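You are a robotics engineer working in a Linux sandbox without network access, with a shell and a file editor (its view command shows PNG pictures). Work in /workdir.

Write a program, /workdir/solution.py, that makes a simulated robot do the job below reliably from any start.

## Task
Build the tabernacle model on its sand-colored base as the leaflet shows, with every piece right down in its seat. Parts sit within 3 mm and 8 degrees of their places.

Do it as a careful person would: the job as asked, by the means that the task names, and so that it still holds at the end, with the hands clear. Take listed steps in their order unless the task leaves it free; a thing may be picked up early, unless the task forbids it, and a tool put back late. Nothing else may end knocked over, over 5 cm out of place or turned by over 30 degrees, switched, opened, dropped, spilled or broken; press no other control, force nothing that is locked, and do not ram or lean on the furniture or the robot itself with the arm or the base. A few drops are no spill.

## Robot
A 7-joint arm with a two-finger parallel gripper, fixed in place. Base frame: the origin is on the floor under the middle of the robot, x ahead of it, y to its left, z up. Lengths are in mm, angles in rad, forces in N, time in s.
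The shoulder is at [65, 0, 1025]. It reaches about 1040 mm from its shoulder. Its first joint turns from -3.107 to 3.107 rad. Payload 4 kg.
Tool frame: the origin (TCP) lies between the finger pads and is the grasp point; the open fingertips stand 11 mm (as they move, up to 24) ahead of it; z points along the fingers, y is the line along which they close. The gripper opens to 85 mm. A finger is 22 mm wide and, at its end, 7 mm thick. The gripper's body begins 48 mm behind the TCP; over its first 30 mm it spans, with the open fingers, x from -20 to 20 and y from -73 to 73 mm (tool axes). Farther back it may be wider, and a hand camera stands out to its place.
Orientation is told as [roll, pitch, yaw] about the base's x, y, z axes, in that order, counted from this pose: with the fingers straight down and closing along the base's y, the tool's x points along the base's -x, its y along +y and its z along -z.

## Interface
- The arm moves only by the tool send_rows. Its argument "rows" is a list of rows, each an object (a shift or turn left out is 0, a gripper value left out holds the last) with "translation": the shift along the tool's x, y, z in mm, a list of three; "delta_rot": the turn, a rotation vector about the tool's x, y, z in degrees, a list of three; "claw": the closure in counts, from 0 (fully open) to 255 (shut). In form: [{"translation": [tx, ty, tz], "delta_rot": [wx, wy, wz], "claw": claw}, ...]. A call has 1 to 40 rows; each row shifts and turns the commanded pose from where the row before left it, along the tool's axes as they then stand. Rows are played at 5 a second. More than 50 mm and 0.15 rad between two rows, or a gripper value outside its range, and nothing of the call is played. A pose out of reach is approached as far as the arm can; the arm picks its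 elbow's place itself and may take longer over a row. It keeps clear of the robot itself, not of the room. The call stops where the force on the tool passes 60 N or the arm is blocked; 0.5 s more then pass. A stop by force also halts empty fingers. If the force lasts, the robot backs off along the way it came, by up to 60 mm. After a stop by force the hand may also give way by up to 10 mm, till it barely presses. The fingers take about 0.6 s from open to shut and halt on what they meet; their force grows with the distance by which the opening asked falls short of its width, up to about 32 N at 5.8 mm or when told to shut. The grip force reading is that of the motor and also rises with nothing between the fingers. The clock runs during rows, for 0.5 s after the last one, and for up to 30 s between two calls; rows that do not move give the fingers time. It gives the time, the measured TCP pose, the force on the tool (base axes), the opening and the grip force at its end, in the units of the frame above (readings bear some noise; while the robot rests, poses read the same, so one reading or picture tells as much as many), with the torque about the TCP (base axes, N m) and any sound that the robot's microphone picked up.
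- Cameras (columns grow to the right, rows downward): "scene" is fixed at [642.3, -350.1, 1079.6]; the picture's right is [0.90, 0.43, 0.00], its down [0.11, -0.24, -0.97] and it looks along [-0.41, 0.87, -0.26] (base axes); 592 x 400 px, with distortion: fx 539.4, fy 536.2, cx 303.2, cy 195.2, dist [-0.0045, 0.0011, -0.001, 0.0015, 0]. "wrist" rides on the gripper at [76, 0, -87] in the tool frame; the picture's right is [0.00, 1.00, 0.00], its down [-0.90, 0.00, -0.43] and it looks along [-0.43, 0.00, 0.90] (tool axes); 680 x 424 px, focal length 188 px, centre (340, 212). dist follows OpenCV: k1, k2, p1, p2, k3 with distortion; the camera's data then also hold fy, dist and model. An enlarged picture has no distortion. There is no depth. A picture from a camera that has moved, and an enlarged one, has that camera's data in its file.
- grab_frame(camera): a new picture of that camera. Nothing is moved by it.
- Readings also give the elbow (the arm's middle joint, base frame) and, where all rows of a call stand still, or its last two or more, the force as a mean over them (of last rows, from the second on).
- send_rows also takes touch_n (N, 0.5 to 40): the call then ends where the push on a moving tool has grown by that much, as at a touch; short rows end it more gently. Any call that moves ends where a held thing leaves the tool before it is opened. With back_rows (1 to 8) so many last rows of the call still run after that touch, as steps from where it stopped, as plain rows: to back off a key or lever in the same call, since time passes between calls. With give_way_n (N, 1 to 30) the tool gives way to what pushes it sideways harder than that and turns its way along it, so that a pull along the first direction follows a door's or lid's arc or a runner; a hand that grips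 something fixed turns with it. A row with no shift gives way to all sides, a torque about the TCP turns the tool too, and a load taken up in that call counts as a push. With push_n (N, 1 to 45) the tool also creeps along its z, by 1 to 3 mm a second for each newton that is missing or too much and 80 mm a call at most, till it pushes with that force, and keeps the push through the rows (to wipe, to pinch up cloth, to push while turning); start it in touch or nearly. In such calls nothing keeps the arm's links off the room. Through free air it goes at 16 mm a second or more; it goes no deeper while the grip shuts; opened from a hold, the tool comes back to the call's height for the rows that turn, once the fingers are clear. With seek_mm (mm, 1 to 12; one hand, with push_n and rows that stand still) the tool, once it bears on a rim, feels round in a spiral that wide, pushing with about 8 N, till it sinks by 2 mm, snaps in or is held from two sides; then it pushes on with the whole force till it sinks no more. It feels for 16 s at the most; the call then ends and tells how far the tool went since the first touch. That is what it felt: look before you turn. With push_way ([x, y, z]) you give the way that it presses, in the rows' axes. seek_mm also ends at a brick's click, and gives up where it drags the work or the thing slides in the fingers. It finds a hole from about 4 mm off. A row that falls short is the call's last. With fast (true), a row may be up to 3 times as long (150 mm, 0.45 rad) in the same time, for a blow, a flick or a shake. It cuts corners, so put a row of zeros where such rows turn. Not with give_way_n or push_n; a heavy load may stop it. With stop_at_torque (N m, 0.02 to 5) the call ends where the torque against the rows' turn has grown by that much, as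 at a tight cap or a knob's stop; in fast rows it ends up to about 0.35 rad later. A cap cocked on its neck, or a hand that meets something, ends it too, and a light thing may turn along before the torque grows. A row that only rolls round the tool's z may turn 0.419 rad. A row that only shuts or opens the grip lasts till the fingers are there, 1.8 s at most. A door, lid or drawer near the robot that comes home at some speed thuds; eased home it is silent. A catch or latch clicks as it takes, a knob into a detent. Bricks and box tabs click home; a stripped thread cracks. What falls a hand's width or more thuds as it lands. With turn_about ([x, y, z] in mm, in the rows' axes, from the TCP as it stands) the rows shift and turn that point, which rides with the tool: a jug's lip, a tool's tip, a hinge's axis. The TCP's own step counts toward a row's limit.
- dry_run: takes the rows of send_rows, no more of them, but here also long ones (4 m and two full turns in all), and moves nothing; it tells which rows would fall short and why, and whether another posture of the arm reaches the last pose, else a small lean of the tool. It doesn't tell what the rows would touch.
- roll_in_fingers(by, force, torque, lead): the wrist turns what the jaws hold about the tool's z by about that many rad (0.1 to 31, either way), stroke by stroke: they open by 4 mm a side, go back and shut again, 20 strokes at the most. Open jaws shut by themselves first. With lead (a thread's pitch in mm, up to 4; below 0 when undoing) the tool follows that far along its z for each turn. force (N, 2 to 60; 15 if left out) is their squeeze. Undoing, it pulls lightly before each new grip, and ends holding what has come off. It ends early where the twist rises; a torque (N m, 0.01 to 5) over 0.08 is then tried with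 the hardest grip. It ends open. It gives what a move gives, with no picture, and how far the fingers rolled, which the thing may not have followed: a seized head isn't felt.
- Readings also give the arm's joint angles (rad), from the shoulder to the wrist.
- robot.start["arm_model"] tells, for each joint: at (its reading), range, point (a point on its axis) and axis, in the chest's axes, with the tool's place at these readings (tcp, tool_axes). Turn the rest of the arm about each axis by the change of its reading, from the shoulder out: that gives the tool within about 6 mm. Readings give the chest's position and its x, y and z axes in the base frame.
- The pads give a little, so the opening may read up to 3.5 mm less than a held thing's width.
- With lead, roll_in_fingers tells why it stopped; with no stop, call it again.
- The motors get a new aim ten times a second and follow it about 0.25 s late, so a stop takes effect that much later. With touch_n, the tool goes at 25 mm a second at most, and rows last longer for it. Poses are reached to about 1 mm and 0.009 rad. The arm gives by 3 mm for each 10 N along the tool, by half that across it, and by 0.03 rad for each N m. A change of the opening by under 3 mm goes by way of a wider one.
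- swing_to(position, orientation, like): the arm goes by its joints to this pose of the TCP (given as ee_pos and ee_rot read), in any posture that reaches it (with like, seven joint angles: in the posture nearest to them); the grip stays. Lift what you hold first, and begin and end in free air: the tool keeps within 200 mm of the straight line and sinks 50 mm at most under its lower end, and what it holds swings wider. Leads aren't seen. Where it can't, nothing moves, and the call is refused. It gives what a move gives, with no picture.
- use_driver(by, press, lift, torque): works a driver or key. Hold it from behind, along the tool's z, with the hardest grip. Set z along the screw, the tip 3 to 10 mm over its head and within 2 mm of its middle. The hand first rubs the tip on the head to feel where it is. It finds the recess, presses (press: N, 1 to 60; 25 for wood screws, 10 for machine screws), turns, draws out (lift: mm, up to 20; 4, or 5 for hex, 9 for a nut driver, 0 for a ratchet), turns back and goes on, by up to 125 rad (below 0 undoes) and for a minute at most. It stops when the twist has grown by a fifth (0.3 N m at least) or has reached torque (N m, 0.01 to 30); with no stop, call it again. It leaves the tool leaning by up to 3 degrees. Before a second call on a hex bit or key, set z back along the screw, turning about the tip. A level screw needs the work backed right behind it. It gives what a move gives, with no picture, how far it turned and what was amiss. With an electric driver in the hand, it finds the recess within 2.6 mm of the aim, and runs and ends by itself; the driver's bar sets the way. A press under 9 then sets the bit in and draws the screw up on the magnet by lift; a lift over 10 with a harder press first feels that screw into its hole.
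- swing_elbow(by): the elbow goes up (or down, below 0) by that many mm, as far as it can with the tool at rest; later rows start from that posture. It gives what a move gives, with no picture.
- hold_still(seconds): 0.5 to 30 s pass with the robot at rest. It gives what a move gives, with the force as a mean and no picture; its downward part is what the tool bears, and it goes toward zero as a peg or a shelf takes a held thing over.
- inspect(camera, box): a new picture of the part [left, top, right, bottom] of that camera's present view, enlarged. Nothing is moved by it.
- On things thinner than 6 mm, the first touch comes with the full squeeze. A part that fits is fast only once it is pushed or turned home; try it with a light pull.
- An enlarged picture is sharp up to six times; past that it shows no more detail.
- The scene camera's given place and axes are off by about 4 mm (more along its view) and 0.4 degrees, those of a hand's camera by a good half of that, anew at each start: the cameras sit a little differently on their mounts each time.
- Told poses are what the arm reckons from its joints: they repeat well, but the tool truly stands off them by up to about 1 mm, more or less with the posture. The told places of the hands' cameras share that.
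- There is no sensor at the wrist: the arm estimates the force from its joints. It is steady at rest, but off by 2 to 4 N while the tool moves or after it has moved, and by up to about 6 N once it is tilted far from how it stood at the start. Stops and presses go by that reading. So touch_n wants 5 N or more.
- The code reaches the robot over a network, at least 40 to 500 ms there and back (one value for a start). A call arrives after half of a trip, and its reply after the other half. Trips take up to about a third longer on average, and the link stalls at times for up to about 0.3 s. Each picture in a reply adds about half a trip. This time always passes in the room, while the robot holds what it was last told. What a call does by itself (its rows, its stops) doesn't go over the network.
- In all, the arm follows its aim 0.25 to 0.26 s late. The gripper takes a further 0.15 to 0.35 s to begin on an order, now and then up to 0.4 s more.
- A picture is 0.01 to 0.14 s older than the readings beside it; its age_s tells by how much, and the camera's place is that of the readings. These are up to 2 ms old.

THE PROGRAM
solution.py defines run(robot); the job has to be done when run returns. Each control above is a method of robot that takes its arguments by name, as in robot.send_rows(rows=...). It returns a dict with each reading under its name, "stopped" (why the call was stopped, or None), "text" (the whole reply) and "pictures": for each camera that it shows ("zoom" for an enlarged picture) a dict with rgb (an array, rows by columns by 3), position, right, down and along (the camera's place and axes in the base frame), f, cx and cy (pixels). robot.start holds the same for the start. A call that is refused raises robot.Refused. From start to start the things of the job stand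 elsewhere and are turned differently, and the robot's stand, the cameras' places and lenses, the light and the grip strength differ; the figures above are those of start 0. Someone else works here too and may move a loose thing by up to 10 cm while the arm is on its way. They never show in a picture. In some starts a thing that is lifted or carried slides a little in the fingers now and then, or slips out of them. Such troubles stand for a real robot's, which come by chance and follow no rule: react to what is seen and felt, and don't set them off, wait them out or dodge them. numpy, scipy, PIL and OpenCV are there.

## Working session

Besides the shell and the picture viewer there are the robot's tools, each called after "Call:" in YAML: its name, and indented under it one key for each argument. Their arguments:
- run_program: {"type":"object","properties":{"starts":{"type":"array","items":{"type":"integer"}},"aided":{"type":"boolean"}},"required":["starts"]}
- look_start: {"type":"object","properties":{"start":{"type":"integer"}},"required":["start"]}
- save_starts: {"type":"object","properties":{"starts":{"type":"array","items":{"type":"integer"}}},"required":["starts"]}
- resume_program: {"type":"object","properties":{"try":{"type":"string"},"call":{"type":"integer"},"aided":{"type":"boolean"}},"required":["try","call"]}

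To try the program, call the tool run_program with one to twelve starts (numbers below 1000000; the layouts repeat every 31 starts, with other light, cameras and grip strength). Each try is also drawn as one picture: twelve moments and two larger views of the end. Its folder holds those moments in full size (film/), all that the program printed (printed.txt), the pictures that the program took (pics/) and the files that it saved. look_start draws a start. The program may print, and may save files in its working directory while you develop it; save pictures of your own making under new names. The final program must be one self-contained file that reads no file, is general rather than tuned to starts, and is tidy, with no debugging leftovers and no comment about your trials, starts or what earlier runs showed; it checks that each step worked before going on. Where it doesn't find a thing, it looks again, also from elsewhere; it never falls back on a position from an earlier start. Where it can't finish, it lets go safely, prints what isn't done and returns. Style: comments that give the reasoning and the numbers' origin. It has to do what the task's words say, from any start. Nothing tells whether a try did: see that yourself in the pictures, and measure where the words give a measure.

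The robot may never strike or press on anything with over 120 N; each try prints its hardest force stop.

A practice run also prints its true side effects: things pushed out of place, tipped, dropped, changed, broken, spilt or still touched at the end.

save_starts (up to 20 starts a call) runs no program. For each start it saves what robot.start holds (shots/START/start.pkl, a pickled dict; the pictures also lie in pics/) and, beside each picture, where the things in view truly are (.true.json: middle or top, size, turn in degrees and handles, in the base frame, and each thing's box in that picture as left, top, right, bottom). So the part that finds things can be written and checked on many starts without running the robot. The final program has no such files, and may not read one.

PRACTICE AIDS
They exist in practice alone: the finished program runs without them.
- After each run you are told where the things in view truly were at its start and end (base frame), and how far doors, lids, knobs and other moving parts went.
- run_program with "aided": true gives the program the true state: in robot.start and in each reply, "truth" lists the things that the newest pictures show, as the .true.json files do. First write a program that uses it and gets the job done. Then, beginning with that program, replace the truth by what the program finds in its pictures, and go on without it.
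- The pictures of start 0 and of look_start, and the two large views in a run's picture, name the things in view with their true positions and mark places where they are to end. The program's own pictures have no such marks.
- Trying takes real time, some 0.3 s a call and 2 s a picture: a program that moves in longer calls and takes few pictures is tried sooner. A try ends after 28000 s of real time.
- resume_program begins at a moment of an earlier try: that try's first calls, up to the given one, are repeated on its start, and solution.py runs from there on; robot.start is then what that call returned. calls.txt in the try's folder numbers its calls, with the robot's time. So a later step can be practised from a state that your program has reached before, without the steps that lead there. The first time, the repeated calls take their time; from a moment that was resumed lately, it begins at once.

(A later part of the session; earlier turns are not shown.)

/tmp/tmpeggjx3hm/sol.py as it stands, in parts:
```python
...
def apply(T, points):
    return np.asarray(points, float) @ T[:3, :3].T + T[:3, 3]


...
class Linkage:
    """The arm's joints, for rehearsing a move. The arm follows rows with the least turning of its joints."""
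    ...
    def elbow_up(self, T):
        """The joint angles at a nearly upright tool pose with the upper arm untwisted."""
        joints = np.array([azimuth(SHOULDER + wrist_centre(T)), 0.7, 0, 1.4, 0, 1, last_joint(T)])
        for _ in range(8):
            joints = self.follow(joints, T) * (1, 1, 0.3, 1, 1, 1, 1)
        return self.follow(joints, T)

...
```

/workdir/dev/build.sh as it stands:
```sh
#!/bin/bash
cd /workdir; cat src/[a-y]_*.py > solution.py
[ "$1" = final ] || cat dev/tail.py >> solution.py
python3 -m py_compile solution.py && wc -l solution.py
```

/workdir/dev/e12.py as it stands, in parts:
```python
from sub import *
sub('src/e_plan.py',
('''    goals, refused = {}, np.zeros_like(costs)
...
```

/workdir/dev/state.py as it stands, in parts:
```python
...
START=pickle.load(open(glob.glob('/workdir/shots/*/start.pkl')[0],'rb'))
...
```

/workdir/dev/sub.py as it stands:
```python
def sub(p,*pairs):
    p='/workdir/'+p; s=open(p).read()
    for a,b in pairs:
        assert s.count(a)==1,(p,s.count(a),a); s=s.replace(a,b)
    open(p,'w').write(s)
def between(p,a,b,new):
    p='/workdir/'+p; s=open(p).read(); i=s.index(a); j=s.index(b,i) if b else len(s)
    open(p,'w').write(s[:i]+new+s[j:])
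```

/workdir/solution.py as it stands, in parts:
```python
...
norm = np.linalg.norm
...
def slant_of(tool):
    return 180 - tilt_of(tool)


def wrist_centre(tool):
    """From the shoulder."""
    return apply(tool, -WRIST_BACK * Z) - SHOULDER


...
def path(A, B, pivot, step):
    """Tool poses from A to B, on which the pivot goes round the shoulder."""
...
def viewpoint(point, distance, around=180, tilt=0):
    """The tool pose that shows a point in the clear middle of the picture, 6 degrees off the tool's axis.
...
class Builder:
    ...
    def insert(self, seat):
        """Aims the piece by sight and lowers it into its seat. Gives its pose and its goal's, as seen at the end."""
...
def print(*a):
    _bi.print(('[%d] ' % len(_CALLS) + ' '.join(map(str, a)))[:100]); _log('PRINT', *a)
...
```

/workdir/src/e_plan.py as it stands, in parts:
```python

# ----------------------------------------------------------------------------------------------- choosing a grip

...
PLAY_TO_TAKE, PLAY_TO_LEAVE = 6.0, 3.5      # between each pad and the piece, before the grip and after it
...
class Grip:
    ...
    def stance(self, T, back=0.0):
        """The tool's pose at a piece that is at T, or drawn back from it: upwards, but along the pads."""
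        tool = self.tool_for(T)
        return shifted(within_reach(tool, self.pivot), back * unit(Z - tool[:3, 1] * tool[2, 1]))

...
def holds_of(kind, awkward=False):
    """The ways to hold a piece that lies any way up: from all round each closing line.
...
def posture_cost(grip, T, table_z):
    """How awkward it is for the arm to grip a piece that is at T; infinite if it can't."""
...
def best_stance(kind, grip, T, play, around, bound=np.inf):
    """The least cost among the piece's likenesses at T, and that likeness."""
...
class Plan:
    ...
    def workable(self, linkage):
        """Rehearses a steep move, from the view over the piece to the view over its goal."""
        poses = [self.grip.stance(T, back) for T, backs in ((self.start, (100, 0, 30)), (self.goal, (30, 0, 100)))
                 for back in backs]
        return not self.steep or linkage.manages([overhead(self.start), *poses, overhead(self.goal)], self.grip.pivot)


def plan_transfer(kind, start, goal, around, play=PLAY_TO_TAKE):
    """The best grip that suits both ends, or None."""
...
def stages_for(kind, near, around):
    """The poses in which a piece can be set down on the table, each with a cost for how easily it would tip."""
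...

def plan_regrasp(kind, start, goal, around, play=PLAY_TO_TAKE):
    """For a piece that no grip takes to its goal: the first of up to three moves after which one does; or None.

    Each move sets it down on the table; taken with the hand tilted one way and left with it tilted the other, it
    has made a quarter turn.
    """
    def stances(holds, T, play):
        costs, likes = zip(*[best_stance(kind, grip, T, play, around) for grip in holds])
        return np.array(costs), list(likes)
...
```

```bash
cd /workdir/dev && cat > e13.py <<'E'
from sub import *
between('src/e_plan.py','def plan_regrasp','# -------------------------------------------------------------------------------------------','''def cheapest_chain(taking, leaving, finals):
    """Up to three moves (from place, hold, to place) that lead from place 0 to one with a final cost; or none.

    taking and leaving are tables of costs, by place and hold.
    """
    remaining, levels = finals, []
    for _ in range(3):
        onwards = leaving + remaining[:, None]
        total = taking + onwards.min(axis=0)
        remaining = np.minimum(finals, total.min(axis=1))
        levels.append((remaining < finals, total.argmin(axis=1), onwards.argmin(axis=0)))
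    chain, place = [], 0
    for worth_moving, holds, ends in reversed(levels):
        if worth_moving[place]:
            chain.append((place, holds[place], ends[holds[place]]))
            place = chain[-1][2]
    return chain


def plan_regrasp(kind, start, goal, around, play=PLAY_TO_TAKE):
    """For a piece that no grip takes to its goal: the first of up to three moves after which one does; or None.

    Each move sets it down on the table; taken with the hand tilted one way and left with it tilted the other, it
    has made a quarter turn.
    """
    def possible(holds):
        return [grip for grip in holds if best_stance(kind, grip, start, play, around)[1] is not None]

    holds = holds_of(kind) + possible(holds_of(kind, True))
    if not possible(holds):
        return None
    places, tipping = zip((start, np.inf), *stages_for(kind, apply(start, kind.shape.middle), around))
    finals = np.array([plan.cost if plan else np.inf for plan in
                       [None, *[plan_transfer(kind, T, goal, around) for T in places[1:]]]])
    # A stance is judged by the arm's posture alone until a chain has it; then in full, and the moves are rehearsed.
    costs = np.array([[min(posture_cost(grip, like, around.table.z) for like in likes) for grip in holds]
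                      for likes in map(kind.likenesses, places)])
    effort, judged, refused = np.array([grip.cost + 10 for grip in holds]), {}, []
    while len(refused) < 200 and (chain := cheapest_chain(costs + effort, costs + np.c_[list(tipping)], finals)):
        fresh = {(place, hold) for a, hold, b in chain for place in (a, b)} - set(judged)
        for place, hold in fresh:
            costs[place, hold], judged[place, hold] = best_stance(
                kind, holds[hold], places[place], PLAY_TO_TAKE if place else play,
                replace(around, failed=around.failed + refused))
        if fresh:
            continue
        plans = [Plan(holds[hold], judged[a, hold], judged[b, hold], effort[hold], play, True) for a, hold, b in chain]
        for plan, (a, hold, b) in zip(plans, chain):
            if not plan.workable(around.linkage):       # with another likeness at either end it may be
                refused += [plan.grip.stance(plan.start), plan.grip.stance(plan.goal)]
                del judged[a, hold], judged[b, hold]
                break
        else:
            return plans[0]
    return None


''')
E
python3 e13.py; export OMP_NUM_THREADS=1; (timeout 570 python3 t_regrasp.py 017_start9 0 cover table basin foot long pillar & timeout 570 python3 t_regrasp.py 017_start9 1 chest lamp short veil incense foot; wait) | sed 's/  */ /g' | sort
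```

```text
ark chest [ 0.8 -0. -0.6] 12 w22 35/36 g2>[0.8 0. 0.6]; 10 w22 44/10 g0>[0. 0. 1.]; direct t13
ark chest [ 0.8 -0. 0.6] 10 w22 24/30 g0>[0. 0. 1.]; direct t6
ark chest [-0. -0. -1.] 12 w34 45/33 g2>[ 0. 1. -0.2]; 11 w34 42/60 g1>[0. 0. 1.]; direct t17
ark chest [-0. 1. -0.2] 12 w34 3/3 g2>[ 0. 1. -0.2]; 11 w34 42/60 g1>[0. 0. 1.]; direct t17
ark cover [ 0.4 -0. -0.9] 12 w22 21/45 g2>[1. 0. 0.]; 14 w22 30/60 g4>[0. 0. 1.]; direct t13
ark cover [ 0.9 -0. 0.5] 11 w8 20/38 g1>[0. 0. 1.]; direct t6
ark cover [ 1. -0. -0.] 10 w22 15/17 g0>[0.9 0. 0.5]; 10 w8 38/20 g0>[0. 0. 1.]; direct t12
ark cover [-0. 1. -0.] 11 w34 0/0 g1>[0. 1. 0.]; 11 w34 45/45 g1>[0. 0. 1.]; direct t8
bread table [ 1. -0. -0.] 12 w16 45/45 g2>[0. 0. 1.]; direct t6
bread table [-0. -0. -1.] 16 w16 45/45 g6>[1. 0. 0.]; 12 w16 45/45 g2>[0. 0. 1.]; direct t16
bread table [-0. 1. -0.] 12 w30 30/60 g2>[0. 0. 1.]; direct t7
incense altar [ 1. -0. -0.] 13 w16 45/45 g3>[0. 0. 1.]; direct t6
incense altar [-0. -0. -1.] 13 w16 45/45 g3>[1. 0. 0.]; 13 w16 45/45 g3>[0. 0. 1.]; direct t12
lampstand [ 1. -0. 0.2] 11 w4.8 34/45 g1>[0. 0. 1.]; direct t10
lampstand [-0. -0. -1.] 12 w14 60/41 g2>[1. 0. 0.2]; 11 w4.8 34/45 g1>[0. 0. 1.]; direct t14
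lampstand [-0. 1. -0.1] 13 w39.5 36/60 g3>[0. 0. 1.]; direct t5
laver basin [-0. -0. -1.] 13 w30 60/30 g3>[1. 0. 0.]; 11 w30 45/45 g1>[0. 0. 1.]; direct t35
laver basin [-0.8 -0. 0.6] 10 w30 20/30 g0>[0. 0. 1.]; direct t9
laver basin [-1. -0. -0.] 13 w30 49/45 g3>[0. 0. 1.]; direct t30
laver foot [-0. -0. -1.] 12 w22 45/45 g2>[1. 0. 0.]; 17 w16.5 60/30 g7>[0. 0. 1.]; direct t29
laver foot [-1. -0. -0.] 11 w22 0/0 g1>[1. 0. 0.]; 17 w16.5 60/30 g7>[0. 0. 1.]; direct t39
long wall [ 1. -0. -0.] 14 w6.7 30/60 g4>[0. 0. 1.]; direct t10
long wall [-0. -0. -1.] 14 w6.7 45/45 g4>[1. 0. 0.]; 11 w6.7 45/45 g1>[0. 0. 1.]; direct t22
long wall [-0. 1. -0.] 13 w74.5 30/60 g3>[1. 0. 0.]; 16 w6.7 30/60 g6>[0. 0. 1.]; direct t19
pillar [-1. -0. -0.] 13 w12 45/45 g3>[0. 0. 1.]; direct t12
short wall [ 1. -0. -0.] 14 w6.7 30/60 g4>[0. 0. 1.]; direct t5
short wall [-0. -0. -1.] 14 w6.7 45/45 g4>[1. 0. 0.]; 11 w6.7 45/45 g1>[0. 0. 1.]; direct t14
short wall [-0. 1. -0.] 14 w74.5 0/0 g4>[0. 1. 0.]; 13 w78 45/45 g3>[0. 0. 1.]; direct t7
veil [ 1. -0. 0.3] 11 w13 35/38 g1>[0. 0. 1.]; direct t9
veil [-0. -0. -1.] 14 w42 45/49 g4>[0. 1. 0.1]; 13 w74 41/45 g3>[0. 0. 1.]; direct t7
veil [-0. 1. 0.1] 13 w74 26/60 g3>[0. 0. 1.]; direct t3
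```

```bash
cd /workdir && dev/build.sh && (python3 -m pyflakes solution.py 2>&1 | head; awk 'length>120{print FILENAME": "FNR}' src/*.py); python3 - <<'E'
import sys; sys.path.insert(0,'/workdir/dev')
from state import *
L=Linkage(START); 
for p in ([400,400,740.],[300,100,740],[100,700,740],[250,200,740]):
    for a,t in ((180,0),(90,-15),(180,25),(270,-15)):
        T=viewpoint(np.array(p),240,a,t); q=L.elbow_up(T); print(p,a,t,q,round(norm(wrist_centre(T))),round(slant_of(T)))
E
```

```text
2394 solution.py
python3.13: No module named pyflakes
src/a_geometry.py: 1
src/c_vision.py: 302
src/c_vision.py: 443
src/f_job.py: 97
src/f_job.py: 252
src/f_job.py: 329
src/f_job.py: 413
src/f_job.py: 465
src/f_job.py: 483
[400, 400, 740.0] 180 0 [ 0.86  0.55 -0.    1.65  0.    0.95  0.  ] 506 0
[400, 400, 740.0] 90 -15 [1.   0.66 0.01 1.44 0.29 1.1  1.3 ] 558 15
[400, 400, 740.0] 180 25 [ 0.86  0.35 -0.01  2.33  0.01  0.02 -0.01] 305 25
[400, 400, 740.0] 270 -15 [ 0.73  0.66 -0.01  1.44 -0.29  1.1  -1.3 ] 558 15
[300, 100, 740] 180 0 [ 0.39 -0.03 -0.    2.38 -0.    0.8   0.01] 292 0
[300, 100, 740] 90 -15 [0.66 0.16 0.01 2.28 0.36 0.8  1.05] 321 15
[300, 100, 740] 180 25 [ 0.39 -0.25  0.    2.38 -0.    0.91  0.01] 291 6
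[300, 100, 740] 270 -15 [ 0.12  0.16 -0.01  2.28 -0.35  0.8  -1.04] 321 15
[100, 700, 740] 180 0 [ 1.51  0.95  0.    0.83 -0.    1.36  0.  ] 674 0
[100, 700, 740] 90 -15 [1.61 1.19 0.   0.32 0.26 1.65 1.49] 726 15
[100, 700, 740] 180 25 [ 1.51  0.62 -0.    1.77  0.    0.32  0.  ] 473 25
[100, 700, 740] 270 -15 [ 1.41  1.19 -0.    0.32 -0.26  1.65 -1.49] 726 15
[250, 200, 740] 180 0 [ 0.8   0.04 -0.    2.38 -0.    0.72  0.01] 292 0
[250, 200, 740] 90 -15 [1.06 0.19 0.01 2.24 0.35 0.81 1.07] 334 15
[250, 200, 740] 180 25 [ 0.8  -0.2  -0.    2.35 -0.    0.9   0.01] 301 6
[250, 200, 740] 270 -15 [ 0.55  0.19 -0.01  2.24 -0.35  0.81 -1.06] 334 15
```

Call:
run_program:
  starts: [0,2,4,8,10,16,17,18,19,46,36,37]
  aided: true

```text
start 0: the program ran to its end; ended at 1251 s after 576 calls; force stops 0; side effects: none; picture: runs/019_start0/film.png
truly, at the start (base frame, mm): tabernacle base middle [354.0, 498.0, 749.0], turned -39.0 degrees; long wall middle [114.0, 630.0, 784.0], turned -46.0 degrees; long wall middle [144.0, 659.0, 784.0], turned -46.0 degrees; long wall middle [174.0, 688.0, 784.0], turned -46.0 degrees; long wall middle [204.0, 718.0, 784.0], turned -46.0 degrees; short wall middle [84.0, 600.0, 784.0], turned -46.0 degrees; pillar middle [492.0, 271.0, 786.0], turned -38.0 degrees; pillar middle [519.0, 305.0, 786.0], turned -38.0 degrees; veil middle [24.0, 541.0, 776.0], turned -46.0 degrees; pillar middle [546.0, 340.0, 786.0], turned -38.0 degrees; pillar middle [574.0, 375.0, 786.0], turned -38.0 degrees; door screen middle [54.0, 571.0, 776.0], turned -46.0 degrees; ark chest middle [309.0, 287.0, 755.0], turned 89.0 degrees; winged ark cover middle [150.0, 435.0, 755.0], turned -119.0 degrees; incense altar middle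 [241.0, 460.0, 760.0], turned -118.0 degrees; bronze altar middle [416.0, 141.0, 758.0], turned 102.0 degrees
truly, at the end (base frame, mm): tabernacle base middle [354.0, 498.0, 749.0], turned -39.0 degrees; long wall middle [304.0, 599.0, 786.0], turned -39.0 degrees; long wall middle [382.0, 534.0, 786.0], turned -39.0 degrees; long wall middle [245.0, 528.0, 786.0], turned -39.0 degrees; long wall middle [324.0, 463.0, 786.0], turned -39.0 degrees; short wall middle [240.0, 593.0, 786.0], turned -130.0 degrees; pillar middle [309.0, 572.0, 788.0], turned -2.0 degrees; pillar middle [273.0, 527.0, 788.0], turned -38.0 degrees; veil middle [290.0, 550.0, 794.0], turned -130.0 degrees; pillar middle [404.0, 494.0, 788.0], turned -38.0 degrees; pillar middle [367.0, 450.0, 788.0], turned 19.0 degrees; door screen middle [386.0, 472.0, 794.0], turned -129.0 degrees; ark chest middle [264.0, 572.0, 763.0], turned 141.0 degrees; winged ark cover middle [264.0, 572.0, 787.0], turned 141.0 degrees; incense altar middle [313.0, 532.0, 768.0], turned -40.0 degrees; bronze altar middle [458.0, 412.0, 766.0], turned 51.0 degrees
[63] ark cover: the fingers closed to 0.0 mm instead of 8
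[69] ark cover: it isn't where it was
[263] veil: injected drop
[348] bronze altar: injected drop
[425] laver basin: injected drop
seated 19 calls 576 real 1943 cpu 272

start 2: the program ran to its end; ended at 1128 s after 509 calls; force stops 0; side effects: none; picture: runs/019_start2/film.png
truly, at the start (base frame, mm): tabernacle base middle [285.0, 477.0, 749.0], turned -46.0 degrees; long wall middle [83.0, 678.0, 784.0], turned -46.0 degrees; long wall middle [114.0, 707.0, 784.0], turned -46.0 degrees; long wall middle [144.0, 736.0, 784.0], turned -46.0 degrees; long wall middle [174.0, 765.0, 784.0], turned -46.0 degrees; short wall middle [53.0, 649.0, 784.0], turned -46.0 degrees; pillar middle [412.0, 307.0, 786.0], turned -54.0 degrees; pillar middle [448.0, 333.0, 786.0], turned -54.0 degrees; veil middle [-8.0, 591.0, 776.0], turned -46.0 degrees; pillar middle [484.0, 359.0, 786.0], turned -54.0 degrees; pillar middle [519.0, 385.0, 786.0], turned -54.0 degrees; door screen middle [22.0, 620.0, 776.0], turned -46.0 degrees; ark chest middle [137.0, 408.0, 755.0], turned -118.0 degrees; winged ark cover middle [228.0, 264.0, 755.0], turned 83.0 degrees; incense altar middle [90.0, 381.0, 760.0], turned 156.0 degrees; bronze altar middle [356.0, 133.0, 758.0], turned 129.0 degrees
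truly, at the end (base frame, mm): tabernacle base middle [285.0, 477.0, 749.0], turned -46.0 degrees; long wall middle [247.0, 584.0, 786.0], turned -47.0 degrees; long wall middle [318.0, 510.0, 786.0], turned -46.0 degrees; long wall middle [181.0, 520.0, 786.0], turned -46.0 degrees; long wall middle [252.0, 446.0, 786.0], turned -46.0 degrees; short wall middle [183.0, 585.0, 786.0], turned -136.0 degrees; pillar middle [250.0, 557.0, 788.0], turned -37.0 degrees; pillar middle [208.0, 517.0, 788.0], turned 6.0 degrees; veil middle [229.0, 537.0, 794.0], turned -136.0 degrees; pillar middle [335.0, 468.0, 788.0], turned -50.0 degrees; pillar middle [293.0, 428.0, 788.0], turned -13.0 degrees; door screen middle [314.0, 449.0, 794.0], turned -136.0 degrees; ark chest middle [206.0, 561.0, 763.0], turned 134.0 degrees; winged ark cover middle [205.0, 562.0, 787.0], turned 134.0 degrees; incense altar middle [249.0, 516.0, 768.0], turned -136.0 degrees; bronze altar middle [378.0, 381.0, 766.0], turned 134.0 degrees
[187] pillar: injected drop
[275] veil: injected drop
seated 19 calls 509 real 1800 cpu 236

start 4: the program ran to its end; ended at 2053 s after 990 calls; force stops 0; side effects: st rack was pushed out of place; st base was pushed out of place; picture: runs/019_start4/film.png
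truly, at the start (base frame, mm): tabernacle base middle [544.0, 23.0, 749.0], turned -90.0 degrees; long wall middle [493.0, 297.0, 784.0], turned -90.0 degrees; long wall middle [535.0, 297.0, 784.0], turned -90.0 degrees; long wall middle [577.0, 297.0, 784.0], turned -90.0 degrees; long wall middle [619.0, 297.0, 784.0], turned -90.0 degrees; short wall middle [451.0, 298.0, 784.0], turned -90.0 degrees; pillar middle [575.0, -208.0, 786.0], turned -88.0 degrees; pillar middle [619.0, -207.0, 786.0], turned -88.0 degrees; veil middle [367.0, 298.0, 776.0], turned -90.0 degrees; pillar middle [663.0, -205.0, 786.0], turned -88.0 degrees; pillar middle [707.0, -203.0, 786.0], turned -88.0 degrees; door screen middle [409.0, 298.0, 776.0], turned -90.0 degrees; ark chest middle [393.0, 80.0, 755.0], turned 32.0 degrees; winged ark cover middle [648.0, -10.0, 755.0], turned -168.0 degrees; incense altar middle [382.0, 138.0, 760.0], turned -123.0 degrees; bronze altar middle [352.0, -203.0, 758.0], turned 76.0 degrees
truly, at the end (base frame, mm): tabernacle base middle [544.0, 23.0, 749.0], turned -90.0 degrees; long wall middle [591.0, 126.0, 786.0], turned -90.0 degrees; long wall middle [590.0, 24.0, 786.0], turned -90.0 degrees; long wall middle [498.0, 127.0, 786.0], turned -90.0 degrees; long wall middle [498.0, 25.0, 786.0], turned -90.0 degrees; short wall middle [545.0, 172.0, 786.0], turned 180.0 degrees; pillar middle [574.0, 105.0, 788.0], turned -114.0 degrees; pillar middle [516.0, 105.0, 788.0], turned -89.0 degrees; veil middle [545.0, 105.0, 794.0], turned 179.0 degrees; pillar middle [573.0, -18.0, 788.0], turned -90.0 degrees; pillar middle [515.0, -17.0, 788.0], turned -42.0 degrees; door screen middle [544.0, -18.0, 794.0], turned 180.0 degrees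; ark chest middle [545.0, 139.0, 763.0], turned 90.0 degrees; winged ark cover middle [545.0, 140.0, 787.0], turned -90.0 degrees; incense altar middle [544.0, 76.0, 768.0], turned -90.0 degrees; bronze altar middle [544.0, -111.0, 766.0], turned 90.0 degrees
[37] ark chest: the arm didn't arrive (stopped in row 14: the held thing left the tool; the commande
[83] ark cover: injected drop
[211] pillar: injected drop
[278] pillar: injected drop
[346] door screen: injected drop
[432] laver basin: injected drop
[465] laver basin: it isn't where it was
[609] laver basin: it isn't in sight
[745] laver basin: it isn't in sight
[881] laver basin: it isn't in sight
[881] GAVE UP laver basin
seated 18 calls 990 real 2791 cpu 454

start 8: the program ran to its end; ended at 1432 s after 642 calls; force stops 0; side effects: none; picture: runs/019_start8/film.png
truly, at the start (base frame, mm): tabernacle base middle [359.0, 412.0, 749.0], turned -45.0 degrees; long wall middle [100.0, 541.0, 784.0], turned -47.0 degrees; long wall middle [131.0, 569.0, 784.0], turned -47.0 degrees; long wall middle [161.0, 598.0, 784.0], turned -47.0 degrees; long wall middle [192.0, 627.0, 784.0], turned -47.0 degrees; short wall middle [69.0, 512.0, 784.0], turned -47.0 degrees; pillar middle [525.0, 176.0, 786.0], turned -31.0 degrees; pillar middle [548.0, 213.0, 786.0], turned -31.0 degrees; veil middle [8.0, 455.0, 776.0], turned -47.0 degrees; pillar middle [571.0, 251.0, 786.0], turned -31.0 degrees; pillar middle [593.0, 289.0, 786.0], turned -31.0 degrees; door screen middle [38.0, 484.0, 776.0], turned -47.0 degrees; ark chest middle [217.0, 352.0, 755.0], turned -120.0 degrees; winged ark cover middle [170.0, 394.0, 755.0], turned 47.0 degrees; incense altar middle [153.0, 326.0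, 760.0], turned -106.0 degrees; bronze altar middle [311.0, 201.0, 758.0], turned 56.0 degrees
truly, at the end (base frame, mm): tabernacle base middle [359.0, 412.0, 749.0], turned -45.0 degrees; long wall middle [319.0, 517.0, 786.0], turned -45.0 degrees; long wall middle [391.0, 445.0, 786.0], turned -45.0 degrees; long wall middle [254.0, 451.0, 786.0], turned -45.0 degrees; long wall middle [326.0, 380.0, 786.0], turned 135.0 degrees; short wall middle [254.0, 517.0, 786.0], turned -135.0 degrees; pillar middle [322.0, 490.0, 788.0], turned -47.0 degrees; pillar middle [281.0, 449.0, 788.0], turned -29.0 degrees; veil middle [302.0, 470.0, 794.0], turned -135.0 degrees; pillar middle [409.0, 403.0, 788.0], turned -15.0 degrees; pillar middle [368.0, 362.0, 788.0], turned 21.0 degrees; door screen middle [389.0, 382.0, 794.0], turned -135.0 degrees; ark chest middle [277.0, 494.0, 763.0], turned 135.0 degrees; winged ark cover middle [277.0, 494.0, 787.0], turned -45.0 degrees; incense altar middle [322.0, 450.0, 768.0], turned 135.0 degrees; bronze altar middle [454.0, 317.0, 766.0], turned 45.0 degrees
[83] lampstand: injected drop
[129] bread table: injected drop
[179] incense altar: injected drop
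[378] bronze altar: injected drop
[464] short wall: injected drop
[573] long wall: injected drop
seated 19 calls 642 real 2120 cpu 316

start 10: the program ran to its end; ended at 1230 s after 527 calls; force stops 0; side effects: none; picture: runs/019_start10/film.png
truly, at the start (base frame, mm): tabernacle base middle [487.0, 466.0, 749.0], turned -46.0 degrees; long wall middle [242.0, 587.0, 784.0], turned -51.0 degrees; long wall middle [275.0, 613.0, 784.0], turned -51.0 degrees; long wall middle [308.0, 640.0, 784.0], turned -51.0 degrees; long wall middle [340.0, 666.0, 784.0], turned -51.0 degrees; short wall middle [210.0, 560.0, 784.0], turned -51.0 degrees; pillar middle [636.0, 241.0, 786.0], turned -46.0 degrees; pillar middle [668.0, 272.0, 786.0], turned -46.0 degrees; veil middle [145.0, 507.0, 776.0], turned -51.0 degrees; pillar middle [699.0, 302.0, 786.0], turned -46.0 degrees; pillar middle [731.0, 333.0, 786.0], turned -46.0 degrees; door screen middle [177.0, 534.0, 776.0], turned -51.0 degrees; ark chest middle [250.0, 430.0, 755.0], turned -51.0 degrees; winged ark cover middle [308.0, 345.0, 755.0], turned -31.0 degrees; incense altar middle [566.0, 234.0, 760.0], turned -127.0 degrees; bronze altar middle [551.0, 112.0, 758.0], turned -31.0 degrees
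truly, at the end (base frame, mm): tabernacle base middle [487.0, 466.0, 749.0], turned -46.0 degrees; long wall middle [448.0, 572.0, 786.0], turned -46.0 degrees; long wall middle [519.0, 499.0, 786.0], turned -46.0 degrees; long wall middle [382.0, 508.0, 786.0], turned -46.0 degrees; long wall middle [453.0, 434.0, 786.0], turned -45.0 degrees; short wall middle [383.0, 572.0, 786.0], turned -135.0 degrees; pillar middle [450.0, 545.0, 788.0], turned -59.0 degrees; pillar middle [409.0, 504.0, 788.0], turned 8.0 degrees; veil middle [429.0, 524.0, 794.0], turned -136.0 degrees; pillar middle [536.0, 457.0, 788.0], turned 4.0 degrees; pillar middle [495.0, 416.0, 788.0], turned 6.0 degrees; door screen middle [516.0, 437.0, 794.0], turned -135.0 degrees; ark chest middle [405.0, 549.0, 763.0], turned -45.0 degrees; winged ark cover middle [405.0, 549.0, 787.0], turned -45.0 degrees; incense altar middle [450.0, 504.0, 768.0], turned -46.0 degrees; bronze altar middle [581.0, 370.0, 766.0], turned -45.0 degrees
[166] pillar: injected drop
[228] pillar: injected drop
seated 19 calls 527 real 1916 cpu 274

start 16: the program ran to its end; ended at 1193 s after 584 calls; force stops 0; side effects: none; picture: runs/019_start16/film.png
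truly, at the start (base frame, mm): tabernacle base middle [417.0, 344.0, 749.0], turned -46.0 degrees; long wall middle [201.0, 468.0, 784.0], turned -47.0 degrees; long wall middle [231.0, 497.0, 784.0], turned -47.0 degrees; long wall middle [262.0, 526.0, 784.0], turned -47.0 degrees; long wall middle [292.0, 555.0, 784.0], turned -47.0 degrees; short wall middle [170.0, 439.0, 784.0], turned -47.0 degrees; pillar middle [609.0, 136.0, 786.0], turned -38.0 degrees; pillar middle [636.0, 171.0, 786.0], turned -38.0 degrees; veil middle [109.0, 381.0, 776.0], turned -47.0 degrees; pillar middle [663.0, 206.0, 786.0], turned -38.0 degrees; pillar middle [690.0, 241.0, 786.0], turned -38.0 degrees; door screen middle [140.0, 410.0, 776.0], turned -47.0 degrees; ark chest middle [322.0, 130.0, 755.0], turned -22.0 degrees; winged ark cover middle [448.0, 459.0, 755.0], turned -124.0 degrees; incense altar middle [195.0, 296.0, 760.0], turned 20.0 degrees; bronze altar middle [439.0, 144.0, 758.0], turned 50.0 degrees
truly, at the end (base frame, mm): tabernacle base middle [417.0, 344.0, 749.0], turned -46.0 degrees; long wall middle [378.0, 450.0, 786.0], turned -46.0 degrees; long wall middle [450.0, 377.0, 786.0], turned -46.0 degrees; long wall middle [313.0, 386.0, 786.0], turned -46.0 degrees; long wall middle [384.0, 313.0, 786.0], turned -45.0 degrees; short wall middle [313.0, 451.0, 786.0], turned -136.0 degrees; pillar middle [381.0, 424.0, 788.0], turned 97.0 degrees; pillar middle [339.0, 383.0, 788.0], turned -34.0 degrees; veil middle [359.0, 403.0, 794.0], turned -136.0 degrees; pillar middle [467.0, 335.0, 788.0], turned -29.0 degrees; pillar middle [426.0, 295.0, 788.0], turned -88.0 degrees; door screen middle [446.0, 315.0, 794.0], turned -136.0 degrees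; ark chest middle [336.0, 428.0, 763.0], turned -46.0 degrees; winged ark cover middle [336.0, 428.0, 787.0], turned -45.0 degrees; incense altar middle [380.0, 382.0, 768.0], turned -45.0 degrees; bronze altar middle [511.0, 248.0, 766.0], turned 45.0 degrees
[84] lampstand: injected drop
[203] pillar: injected drop
[350] door screen: injected drop
[397] bronze altar: injected drop
seated 19 calls 584 real 1925 cpu 300

start 17: the program ran to its end; ended at 1086 s after 547 calls; force stops 0; side effects: none; picture: runs/019_start17/film.png
truly, at the start (base frame, mm): tabernacle base middle [370.0, 535.0, 749.0], turned -46.0 degrees; long wall middle [141.0, 707.0, 784.0], turned -51.0 degrees; long wall middle [174.0, 734.0, 784.0], turned -51.0 degrees; long wall middle [207.0, 760.0, 784.0], turned -51.0 degrees; long wall middle [239.0, 786.0, 784.0], turned -51.0 degrees; short wall middle [109.0, 681.0, 784.0], turned -51.0 degrees; pillar middle [491.0, 363.0, 786.0], turned -45.0 degrees; pillar middle [523.0, 394.0, 786.0], turned -45.0 degrees; veil middle [43.0, 628.0, 776.0], turned -51.0 degrees; pillar middle [554.0, 425.0, 786.0], turned -45.0 degrees; pillar middle [585.0, 456.0, 786.0], turned -45.0 degrees; door screen middle [76.0, 654.0, 776.0], turned -51.0 degrees; ark chest middle [123.0, 491.0, 755.0], turned -154.0 degrees; winged ark cover middle [473.0, 623.0, 755.0], turned 24.0 degrees; incense altar middle [202.0, 414.0, 760.0], turned -169.0 degrees; bronze altar middle [648.0, 423.0, 758.0], turned 116.0 degrees
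truly, at the end (base frame, mm): tabernacle base middle [370.0, 535.0, 749.0], turned -46.0 degrees; long wall middle [331.0, 640.0, 786.0], turned 135.0 degrees; long wall middle [402.0, 568.0, 786.0], turned -45.0 degrees; long wall middle [265.0, 576.0, 786.0], turned 135.0 degrees; long wall middle [336.0, 504.0, 786.0], turned 134.0 degrees; short wall middle [266.0, 641.0, 786.0], turned -136.0 degrees; pillar middle [333.0, 614.0, 788.0], turned -150.0 degrees; pillar middle [292.0, 573.0, 788.0], turned 4.0 degrees; veil middle [313.0, 593.0, 794.0], turned -136.0 degrees; pillar middle [419.0, 526.0, 788.0], turned -49.0 degrees; pillar middle [378.0, 485.0, 788.0], turned -7.0 degrees; door screen middle [399.0, 505.0, 794.0], turned -136.0 degrees; ark chest middle [289.0, 618.0, 763.0], turned 134.0 degrees; winged ark cover middle [289.0, 618.0, 787.0], turned -46.0 degrees; incense altar middle [333.0, 573.0, 768.0], turned -135.0 degrees; bronze altar middle [464.0, 439.0, 766.0], turned 135.0 degrees
[150] pillar: injected drop
[312] door screen: injected drop
[460] long wall: injected drop
seated 19 calls 547 real 1791 cpu 268

start 18: the program ran to its end; ended at 2959 s after 1396 calls; force stops 0; side effects: none; picture: runs/019_start18/film.png
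truly, at the start (base frame, mm): tabernacle base middle [406.0, 556.0, 749.0], turned -52.0 degrees; long wall middle [179.0, 687.0, 784.0], turned -44.0 degrees; long wall middle [208.0, 717.0, 784.0], turned -44.0 degrees; long wall middle [238.0, 747.0, 784.0], turned -44.0 degrees; long wall middle [267.0, 778.0, 784.0], turned -44.0 degrees; short wall middle [150.0, 657.0, 784.0], turned -44.0 degrees; pillar middle [537.0, 317.0, 786.0], turned -43.0 degrees; pillar middle [567.0, 349.0, 786.0], turned -43.0 degrees; veil middle [92.0, 596.0, 776.0], turned -44.0 degrees; pillar middle [597.0, 382.0, 786.0], turned -43.0 degrees; pillar middle [627.0, 414.0, 786.0], turned -43.0 degrees; door screen middle [121.0, 626.0, 776.0], turned -44.0 degrees; ark chest middle [311.0, 307.0, 755.0], turned 76.0 degrees; winged ark cover middle [325.0, 451.0, 755.0], turned 69.0 degrees; incense altar middle [218.0, 587.0, 760.0], turned -7.0 degrees; bronze altar middle [387.0, 257.0, 758.0], turned 155.0 degrees
truly, at the end (base frame, mm): tabernacle base middle [406.0, 557.0, 749.0], turned -52.0 degrees; long wall middle [379.0, 666.0, 786.0], turned 128.0 degrees; long wall middle [441.0, 586.0, 786.0], turned -52.0 degrees; long wall middle [306.0, 609.0, 786.0], turned -52.0 degrees; long wall middle [369.0, 529.0, 786.0], turned 128.0 degrees; short wall middle [315.0, 674.0, 786.0], turned -142.0 degrees; pillar middle [379.0, 639.0, 788.0], turned -41.0 degrees; pillar middle [333.0, 603.0, 788.0], turned -35.0 degrees; veil middle [356.0, 621.0, 794.0], turned -142.0 degrees; pillar middle [454.0, 542.0, 788.0], turned 25.0 degrees; pillar middle [408.0, 506.0, 788.0], turned 14.0 degrees; door screen middle [431.0, 525.0, 794.0], turned -142.0 degrees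; ark chest middle [333.0, 647.0, 766.0], turned 128.0 degrees; incense altar middle [373.0, 599.0, 768.0], turned 38.0 degrees; bronze altar middle [488.0, 451.0, 766.0], turned 128.0 degrees; bread table middle [419.0, 574.0, 766.0], turned -52.0 degrees
[42] ark chest: injected drop
[90] ark chest: swing_to was refused: it found no way there; nothing moved
[93] ark chest: swing_to was refused: it found no way there; nothing moved
[163] ark cover: it won't go down into its seat
[219] ark cover: it won't go down into its seat
[275] ark cover: it won't go down into its seat
[331] ark cover: it won't go down into its seat
[387] ark cover: it won't go down into its seat
[444] ark cover: it won't go down into its seat
[501] ark cover: it won't go down into its seat
[557] ark cover: it won't go down into its seat
[614] ark cover: it won't go down into its seat
[670] ark cover: it won't go down into its seat
[726] ark cover: it won't go down into its seat
[783] ark cover: it won't go down into its seat
[839] ark cover: it won't go down into its seat
[896] ark cover: it won't go down into its seat
[896] GAVE UP ark cover
[1017] pillar: injected drop
[1038] pillar: the fingers closed to 0.0 mm instead of 12
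[1044] pillar: it isn't where it was
[1181] bronze altar: injected drop
[1295] long wall: the arm didn't arrive (stopped in row 6: the force on the tool changed by as much 
seated 18 calls 1394 real 4162 cpu 642

start 19: the program ran to its end; ended at 1607 s after 798 calls; force stops 0; side effects: none; picture: runs/019_start19/film.png
truly, at the start (base frame, mm): tabernacle base middle [416.0, 550.0, 749.0], turned -48.0 degrees; long wall middle [146.0, 654.0, 784.0], turned -47.0 degrees; long wall middle [176.0, 683.0, 784.0], turned -47.0 degrees; long wall middle [207.0, 712.0, 784.0], turned -47.0 degrees; long wall middle [237.0, 741.0, 784.0], turned -47.0 degrees; short wall middle [115.0, 625.0, 784.0], turned -47.0 degrees; pillar middle [570.0, 306.0, 786.0], turned -47.0 degrees; pillar middle [602.0, 336.0, 786.0], turned -47.0 degrees; veil middle [54.0, 568.0, 776.0], turned -47.0 degrees; pillar middle [634.0, 366.0, 786.0], turned -47.0 degrees; pillar middle [666.0, 396.0, 786.0], turned -47.0 degrees; door screen middle [85.0, 597.0, 776.0], turned -47.0 degrees; ark chest middle [249.0, 459.0, 755.0], turned -41.0 degrees; winged ark cover middle [334.0, 323.0, 755.0], turned -96.0 degrees; incense altar middle [535.0, 241.0, 760.0], turned -153.0 degrees; bronze altar middle [391.0, 290.0, 758.0], turned 23.0 degrees
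truly, at the end (base frame, mm): tabernacle base middle [416.0, 550.0, 749.0], turned -48.0 degrees; long wall middle [382.0, 658.0, 786.0], turned -49.0 degrees; long wall middle [449.0, 581.0, 786.0], turned -48.0 degrees; long wall middle [313.0, 597.0, 786.0], turned -48.0 degrees; long wall middle [381.0, 520.0, 786.0], turned -48.0 degrees; short wall middle [317.0, 661.0, 786.0], turned -139.0 degrees; pillar middle [383.0, 630.0, 788.0], turned -7.0 degrees; pillar middle [340.0, 592.0, 788.0], turned -54.0 degrees; veil middle [362.0, 611.0, 794.0], turned -139.0 degrees; pillar middle [465.0, 539.0, 788.0], turned -51.0 degrees; pillar middle [421.0, 500.0, 788.0], turned 5.0 degrees; door screen middle [443.0, 519.0, 794.0], turned 41.0 degrees; ark chest middle [338.0, 637.0, 763.0], turned -48.0 degrees; winged ark cover middle [338.0, 636.0, 787.0], turned -48.0 degrees; incense altar middle [381.0, 590.0, 768.0], turned -139.0 degrees; bronze altar middle [505.0, 450.0, 766.0], turned 42.0 degrees
[144] bread table: injected drop
[179] bread table: it isn't where it was
[258] incense altar: injected drop
[280] incense altar: the fingers closed to 0.0 mm instead of 16
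[287] incense altar: it isn't where it was
[426] pillar: injected drop
[507] door screen: injected drop
[543] door screen: it isn't where it was
[707] long wall: injected drop
seated 19 calls 798 real 2391 cpu 382

start 46: the program ran to its end; ended at 3207 s after 1413 calls; force stops 0; side effects: tb wall3 is still touched; picture: runs/019_start46/film.png
truly, at the start (base frame, mm): tabernacle base middle [474.0, 486.0, 749.0], turned -51.0 degrees; long wall middle [198.0, 580.0, 784.0], turned -45.0 degrees; long wall middle [228.0, 610.0, 784.0], turned -45.0 degrees; long wall middle [257.0, 639.0, 784.0], turned -45.0 degrees; long wall middle [287.0, 669.0, 784.0], turned -45.0 degrees; short wall middle [168.0, 551.0, 784.0], turned -45.0 degrees; pillar middle [624.0, 313.0, 786.0], turned -53.0 degrees; pillar middle [659.0, 339.0, 786.0], turned -53.0 degrees; veil middle [108.0, 492.0, 776.0], turned -45.0 degrees; pillar middle [694.0, 366.0, 786.0], turned -53.0 degrees; pillar middle [729.0, 393.0, 786.0], turned -53.0 degrees; door screen middle [138.0, 521.0, 776.0], turned -45.0 degrees; ark chest middle [239.0, 388.0, 755.0], turned 3.0 degrees; winged ark cover middle [372.0, 408.0, 755.0], turned -133.0 degrees; incense altar middle [519.0, 144.0, 760.0], turned 140.0 degrees; bronze altar middle [490.0, 287.0, 758.0], turned -144.0 degrees
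truly, at the end (base frame, mm): tabernacle base middle [474.0, 486.0, 749.0], turned -51.0 degrees; long wall middle [186.0, 596.0, 784.0], turned -44.0 degrees; long wall middle [219.0, 628.0, 784.0], turned -44.0 degrees; long wall middle [331.0, 527.0, 756.0], turned -147.0 degrees; long wall middle [381.0, 602.0, 796.0], turned -142.0 degrees; short wall middle [157.0, 565.0, 784.0], turned -44.0 degrees; pillar middle [404.0, 528.0, 788.0], turned -29.0 degrees; pillar middle [523.0, 472.0, 788.0], turned -57.0 degrees; veil middle [431.0, 542.0, 795.0], turned -140.0 degrees; pillar middle [477.0, 436.0, 788.0], turned -13.0 degrees; pillar middle [449.0, 565.0, 788.0], turned -24.0 degrees; door screen middle [500.0, 454.0, 794.0], turned -141.0 degrees; ark chest middle [403.0, 567.0, 771.0], turned -85.0 degrees; winged ark cover middle [426.0, 562.0, 771.0], turned -110.0 degrees; incense altar middle [441.0, 527.0, 768.0], turned -141.0 degrees; bronze altar middle [558.0, 381.0, 766.0], turned -142.0 degrees
[111] ark cover: injected drop
[157] lampstand: injected drop
[224] bread table: injected drop
[314] bread table: it won't go down into its seat
[328] bread table: it isn't where it was
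[802] laver foot: the arm didn't arrive (stopped in row 19: the held thing left the tool; the comman
[1021] short wall: it isn't in sight
[1199] short wall: injected drop
[1227] short wall: there is no way to grip it
[1247] short wall: the arm didn't arrive (stopped in row 5: the force on the tool changed by as much
[1256] short wall: it isn't where it was
[1279] short wall: the arm didn't arrive (stopped in row 3: the force on the tool changed by as much
[1286] short wall: it isn't where it was
[1347] short wall: it won't go down into its seat
[1364] short wall: it isn't where it was
.py", line 1228, in send
    self.call('send_rows', rows=rows[first:first + 40], **options)
    ~~~~~~~~~^^^^^^^^^^^^^^^^^^^^^^^^^^^^^^^^^^^^^^^^^^^^^^^^^^^^^
  File "solution.py", line 1220, in call
    reply = getattr(self.robot, control)(**arguments)
  File "solution.py", line 2273, in g
    if t - _T0 > CAP: raise SystemExit('cap')
                      ^^^^^^^^^^^^^^^^^^^^^^^
SystemExit: cap

seated 14 calls 1413 real 4305 cpu 965

start 36: the program ran to its end; ended at 1403 s after 591 calls; force stops 0; side effects: none; picture: runs/019_start36/film.png
truly, at the start (base frame, mm): tabernacle base middle [445.0, 343.0, 749.0], turned -48.0 degrees; long wall middle [240.0, 548.0, 784.0], turned -43.0 degrees; long wall middle [269.0, 579.0, 784.0], turned -43.0 degrees; long wall middle [298.0, 609.0, 784.0], turned -43.0 degrees; long wall middle [326.0, 640.0, 784.0], turned -43.0 degrees; short wall middle [211.0, 518.0, 784.0], turned -43.0 degrees; pillar middle [569.0, 127.0, 786.0], turned -55.0 degrees; pillar middle [605.0, 152.0, 786.0], turned -55.0 degrees; veil middle [153.0, 456.0, 776.0], turned -43.0 degrees; pillar middle [641.0, 178.0, 786.0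], turned -55.0 degrees; pillar middle [677.0, 203.0, 786.0], turned -55.0 degrees; door screen middle [182.0, 487.0, 776.0], turned -43.0 degrees; ark chest middle [190.0, 319.0, 755.0], turned 2.0 degrees; winged ark cover middle [324.0, 281.0, 755.0], turned 9.0 degrees; incense altar middle [307.0, 172.0, 760.0], turned 152.0 degrees; bronze altar middle [431.0, 145.0, 758.0], turned -156.0 degrees
truly, at the end (base frame, mm): tabernacle base middle [445.0, 343.0, 749.0], turned -48.0 degrees; long wall middle [410.0, 450.0, 786.0], turned -48.0 degrees; long wall middle [479.0, 374.0, 786.0], turned -48.0 degrees; long wall middle [342.0, 389.0, 786.0], turned -48.0 degrees; long wall middle [411.0, 312.0, 786.0], turned -48.0 degrees; short wall middle [345.0, 453.0, 786.0], turned -138.0 degrees; pillar middle [411.0, 423.0, 788.0], turned -77.0 degrees; pillar middle [369.0, 384.0, 788.0], turned -40.0 degrees; veil middle [390.0, 404.0, 794.0], turned -138.0 degrees; pillar middle [494.0, 332.0, 788.0], turned -41.0 degrees; pillar middle [451.0, 293.0, 788.0], turned -104.0 degrees; door screen middle [473.0, 312.0, 794.0], turned -138.0 degrees; ark chest middle [367.0, 429.0, 763.0], turned -48.0 degrees; winged ark cover middle [367.0, 429.0, 787.0], turned -48.0 degrees; incense altar middle [410.0, 382.0, 768.0], turned -138.0 degrees; bronze altar middle [535.0, 243.0, 766.0], turned -138.0 degrees
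[45] ark chest: injected drop
[409] long wall: injected drop
[477] long wall: injected drop
seated 19 calls 591 real 2115 cpu 295

start 37: the program ran to its end; ended at 1085 s after 468 calls; force stops 0; side effects: none; picture: runs/019_start37/film.png
truly, at the start (base frame, mm): tabernacle base middle [377.0, 551.0, 749.0], turned -48.0 degrees; long wall middle [150.0, 712.0, 784.0], turned -38.0 degrees; long wall middle [176.0, 746.0, 784.0], turned -38.0 degrees; long wall middle [202.0, 779.0, 784.0], turned -38.0 degrees; long wall middle [227.0, 812.0, 784.0], turned -38.0 degrees; short wall middle [125.0, 679.0, 784.0], turned -38.0 degrees; pillar middle [490.0, 359.0, 786.0], turned -53.0 degrees; pillar middle [525.0, 385.0, 786.0], turned -53.0 degrees; veil middle [73.0, 612.0, 776.0], turned -38.0 degrees; pillar middle [560.0, 412.0, 786.0], turned -53.0 degrees; pillar middle [595.0, 439.0, 786.0], turned -53.0 degrees; door screen middle [99.0, 646.0, 776.0], turned -38.0 degrees; ark chest middle [230.0, 398.0, 755.0], turned 38.0 degrees; winged ark cover middle [226.0, 518.0, 755.0], turned 126.0 degrees; incense altar middle [157.0, 493.0, 760.0], turned -60.0 degrees; bronze altar middle [355.0, 363.0, 758.0], turned 129.0 degrees
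truly, at the end (base frame, mm): tabernacle base middle [377.0, 551.0, 749.0], turned -48.0 degrees; long wall middle [343.0, 658.0, 786.0], turned -49.0 degrees; long wall middle [411.0, 582.0, 786.0], turned -49.0 degrees; long wall middle [274.0, 598.0, 786.0], turned -48.0 degrees; long wall middle [227.0, 811.0, 784.0], turned -38.0 degrees; short wall middle [279.0, 662.0, 786.0], turned -138.0 degrees; pillar middle [345.0, 631.0, 788.0], turned -27.0 degrees; pillar middle [301.0, 593.0, 788.0], turned -8.0 degrees; veil middle [323.0, 612.0, 794.0], turned -138.0 degrees; pillar middle [426.0, 540.0, 788.0], turned -41.0 degrees; pillar middle [382.0, 501.0, 788.0], turned -6.0 degrees; door screen middle [404.0, 521.0, 794.0], turned -138.0 degrees; ark chest middle [301.0, 638.0, 763.0], turned -49.0 degrees; winged ark cover middle [301.0, 638.0, 787.0], turned 131.0 degrees; incense altar middle [342.0, 590.0, 768.0], turned -48.0 degrees; bronze altar middle [467.0, 450.0, 766.0], turned 132.0 degrees
[409] long wall: injected drop
[450] long wall: there is no way to grip it
[457] long wall: there is no way to grip it
[464] long wall: there is no way to grip it
[464] GAVE UP long wall
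seated 18 calls 468 real 1799 cpu 281
```

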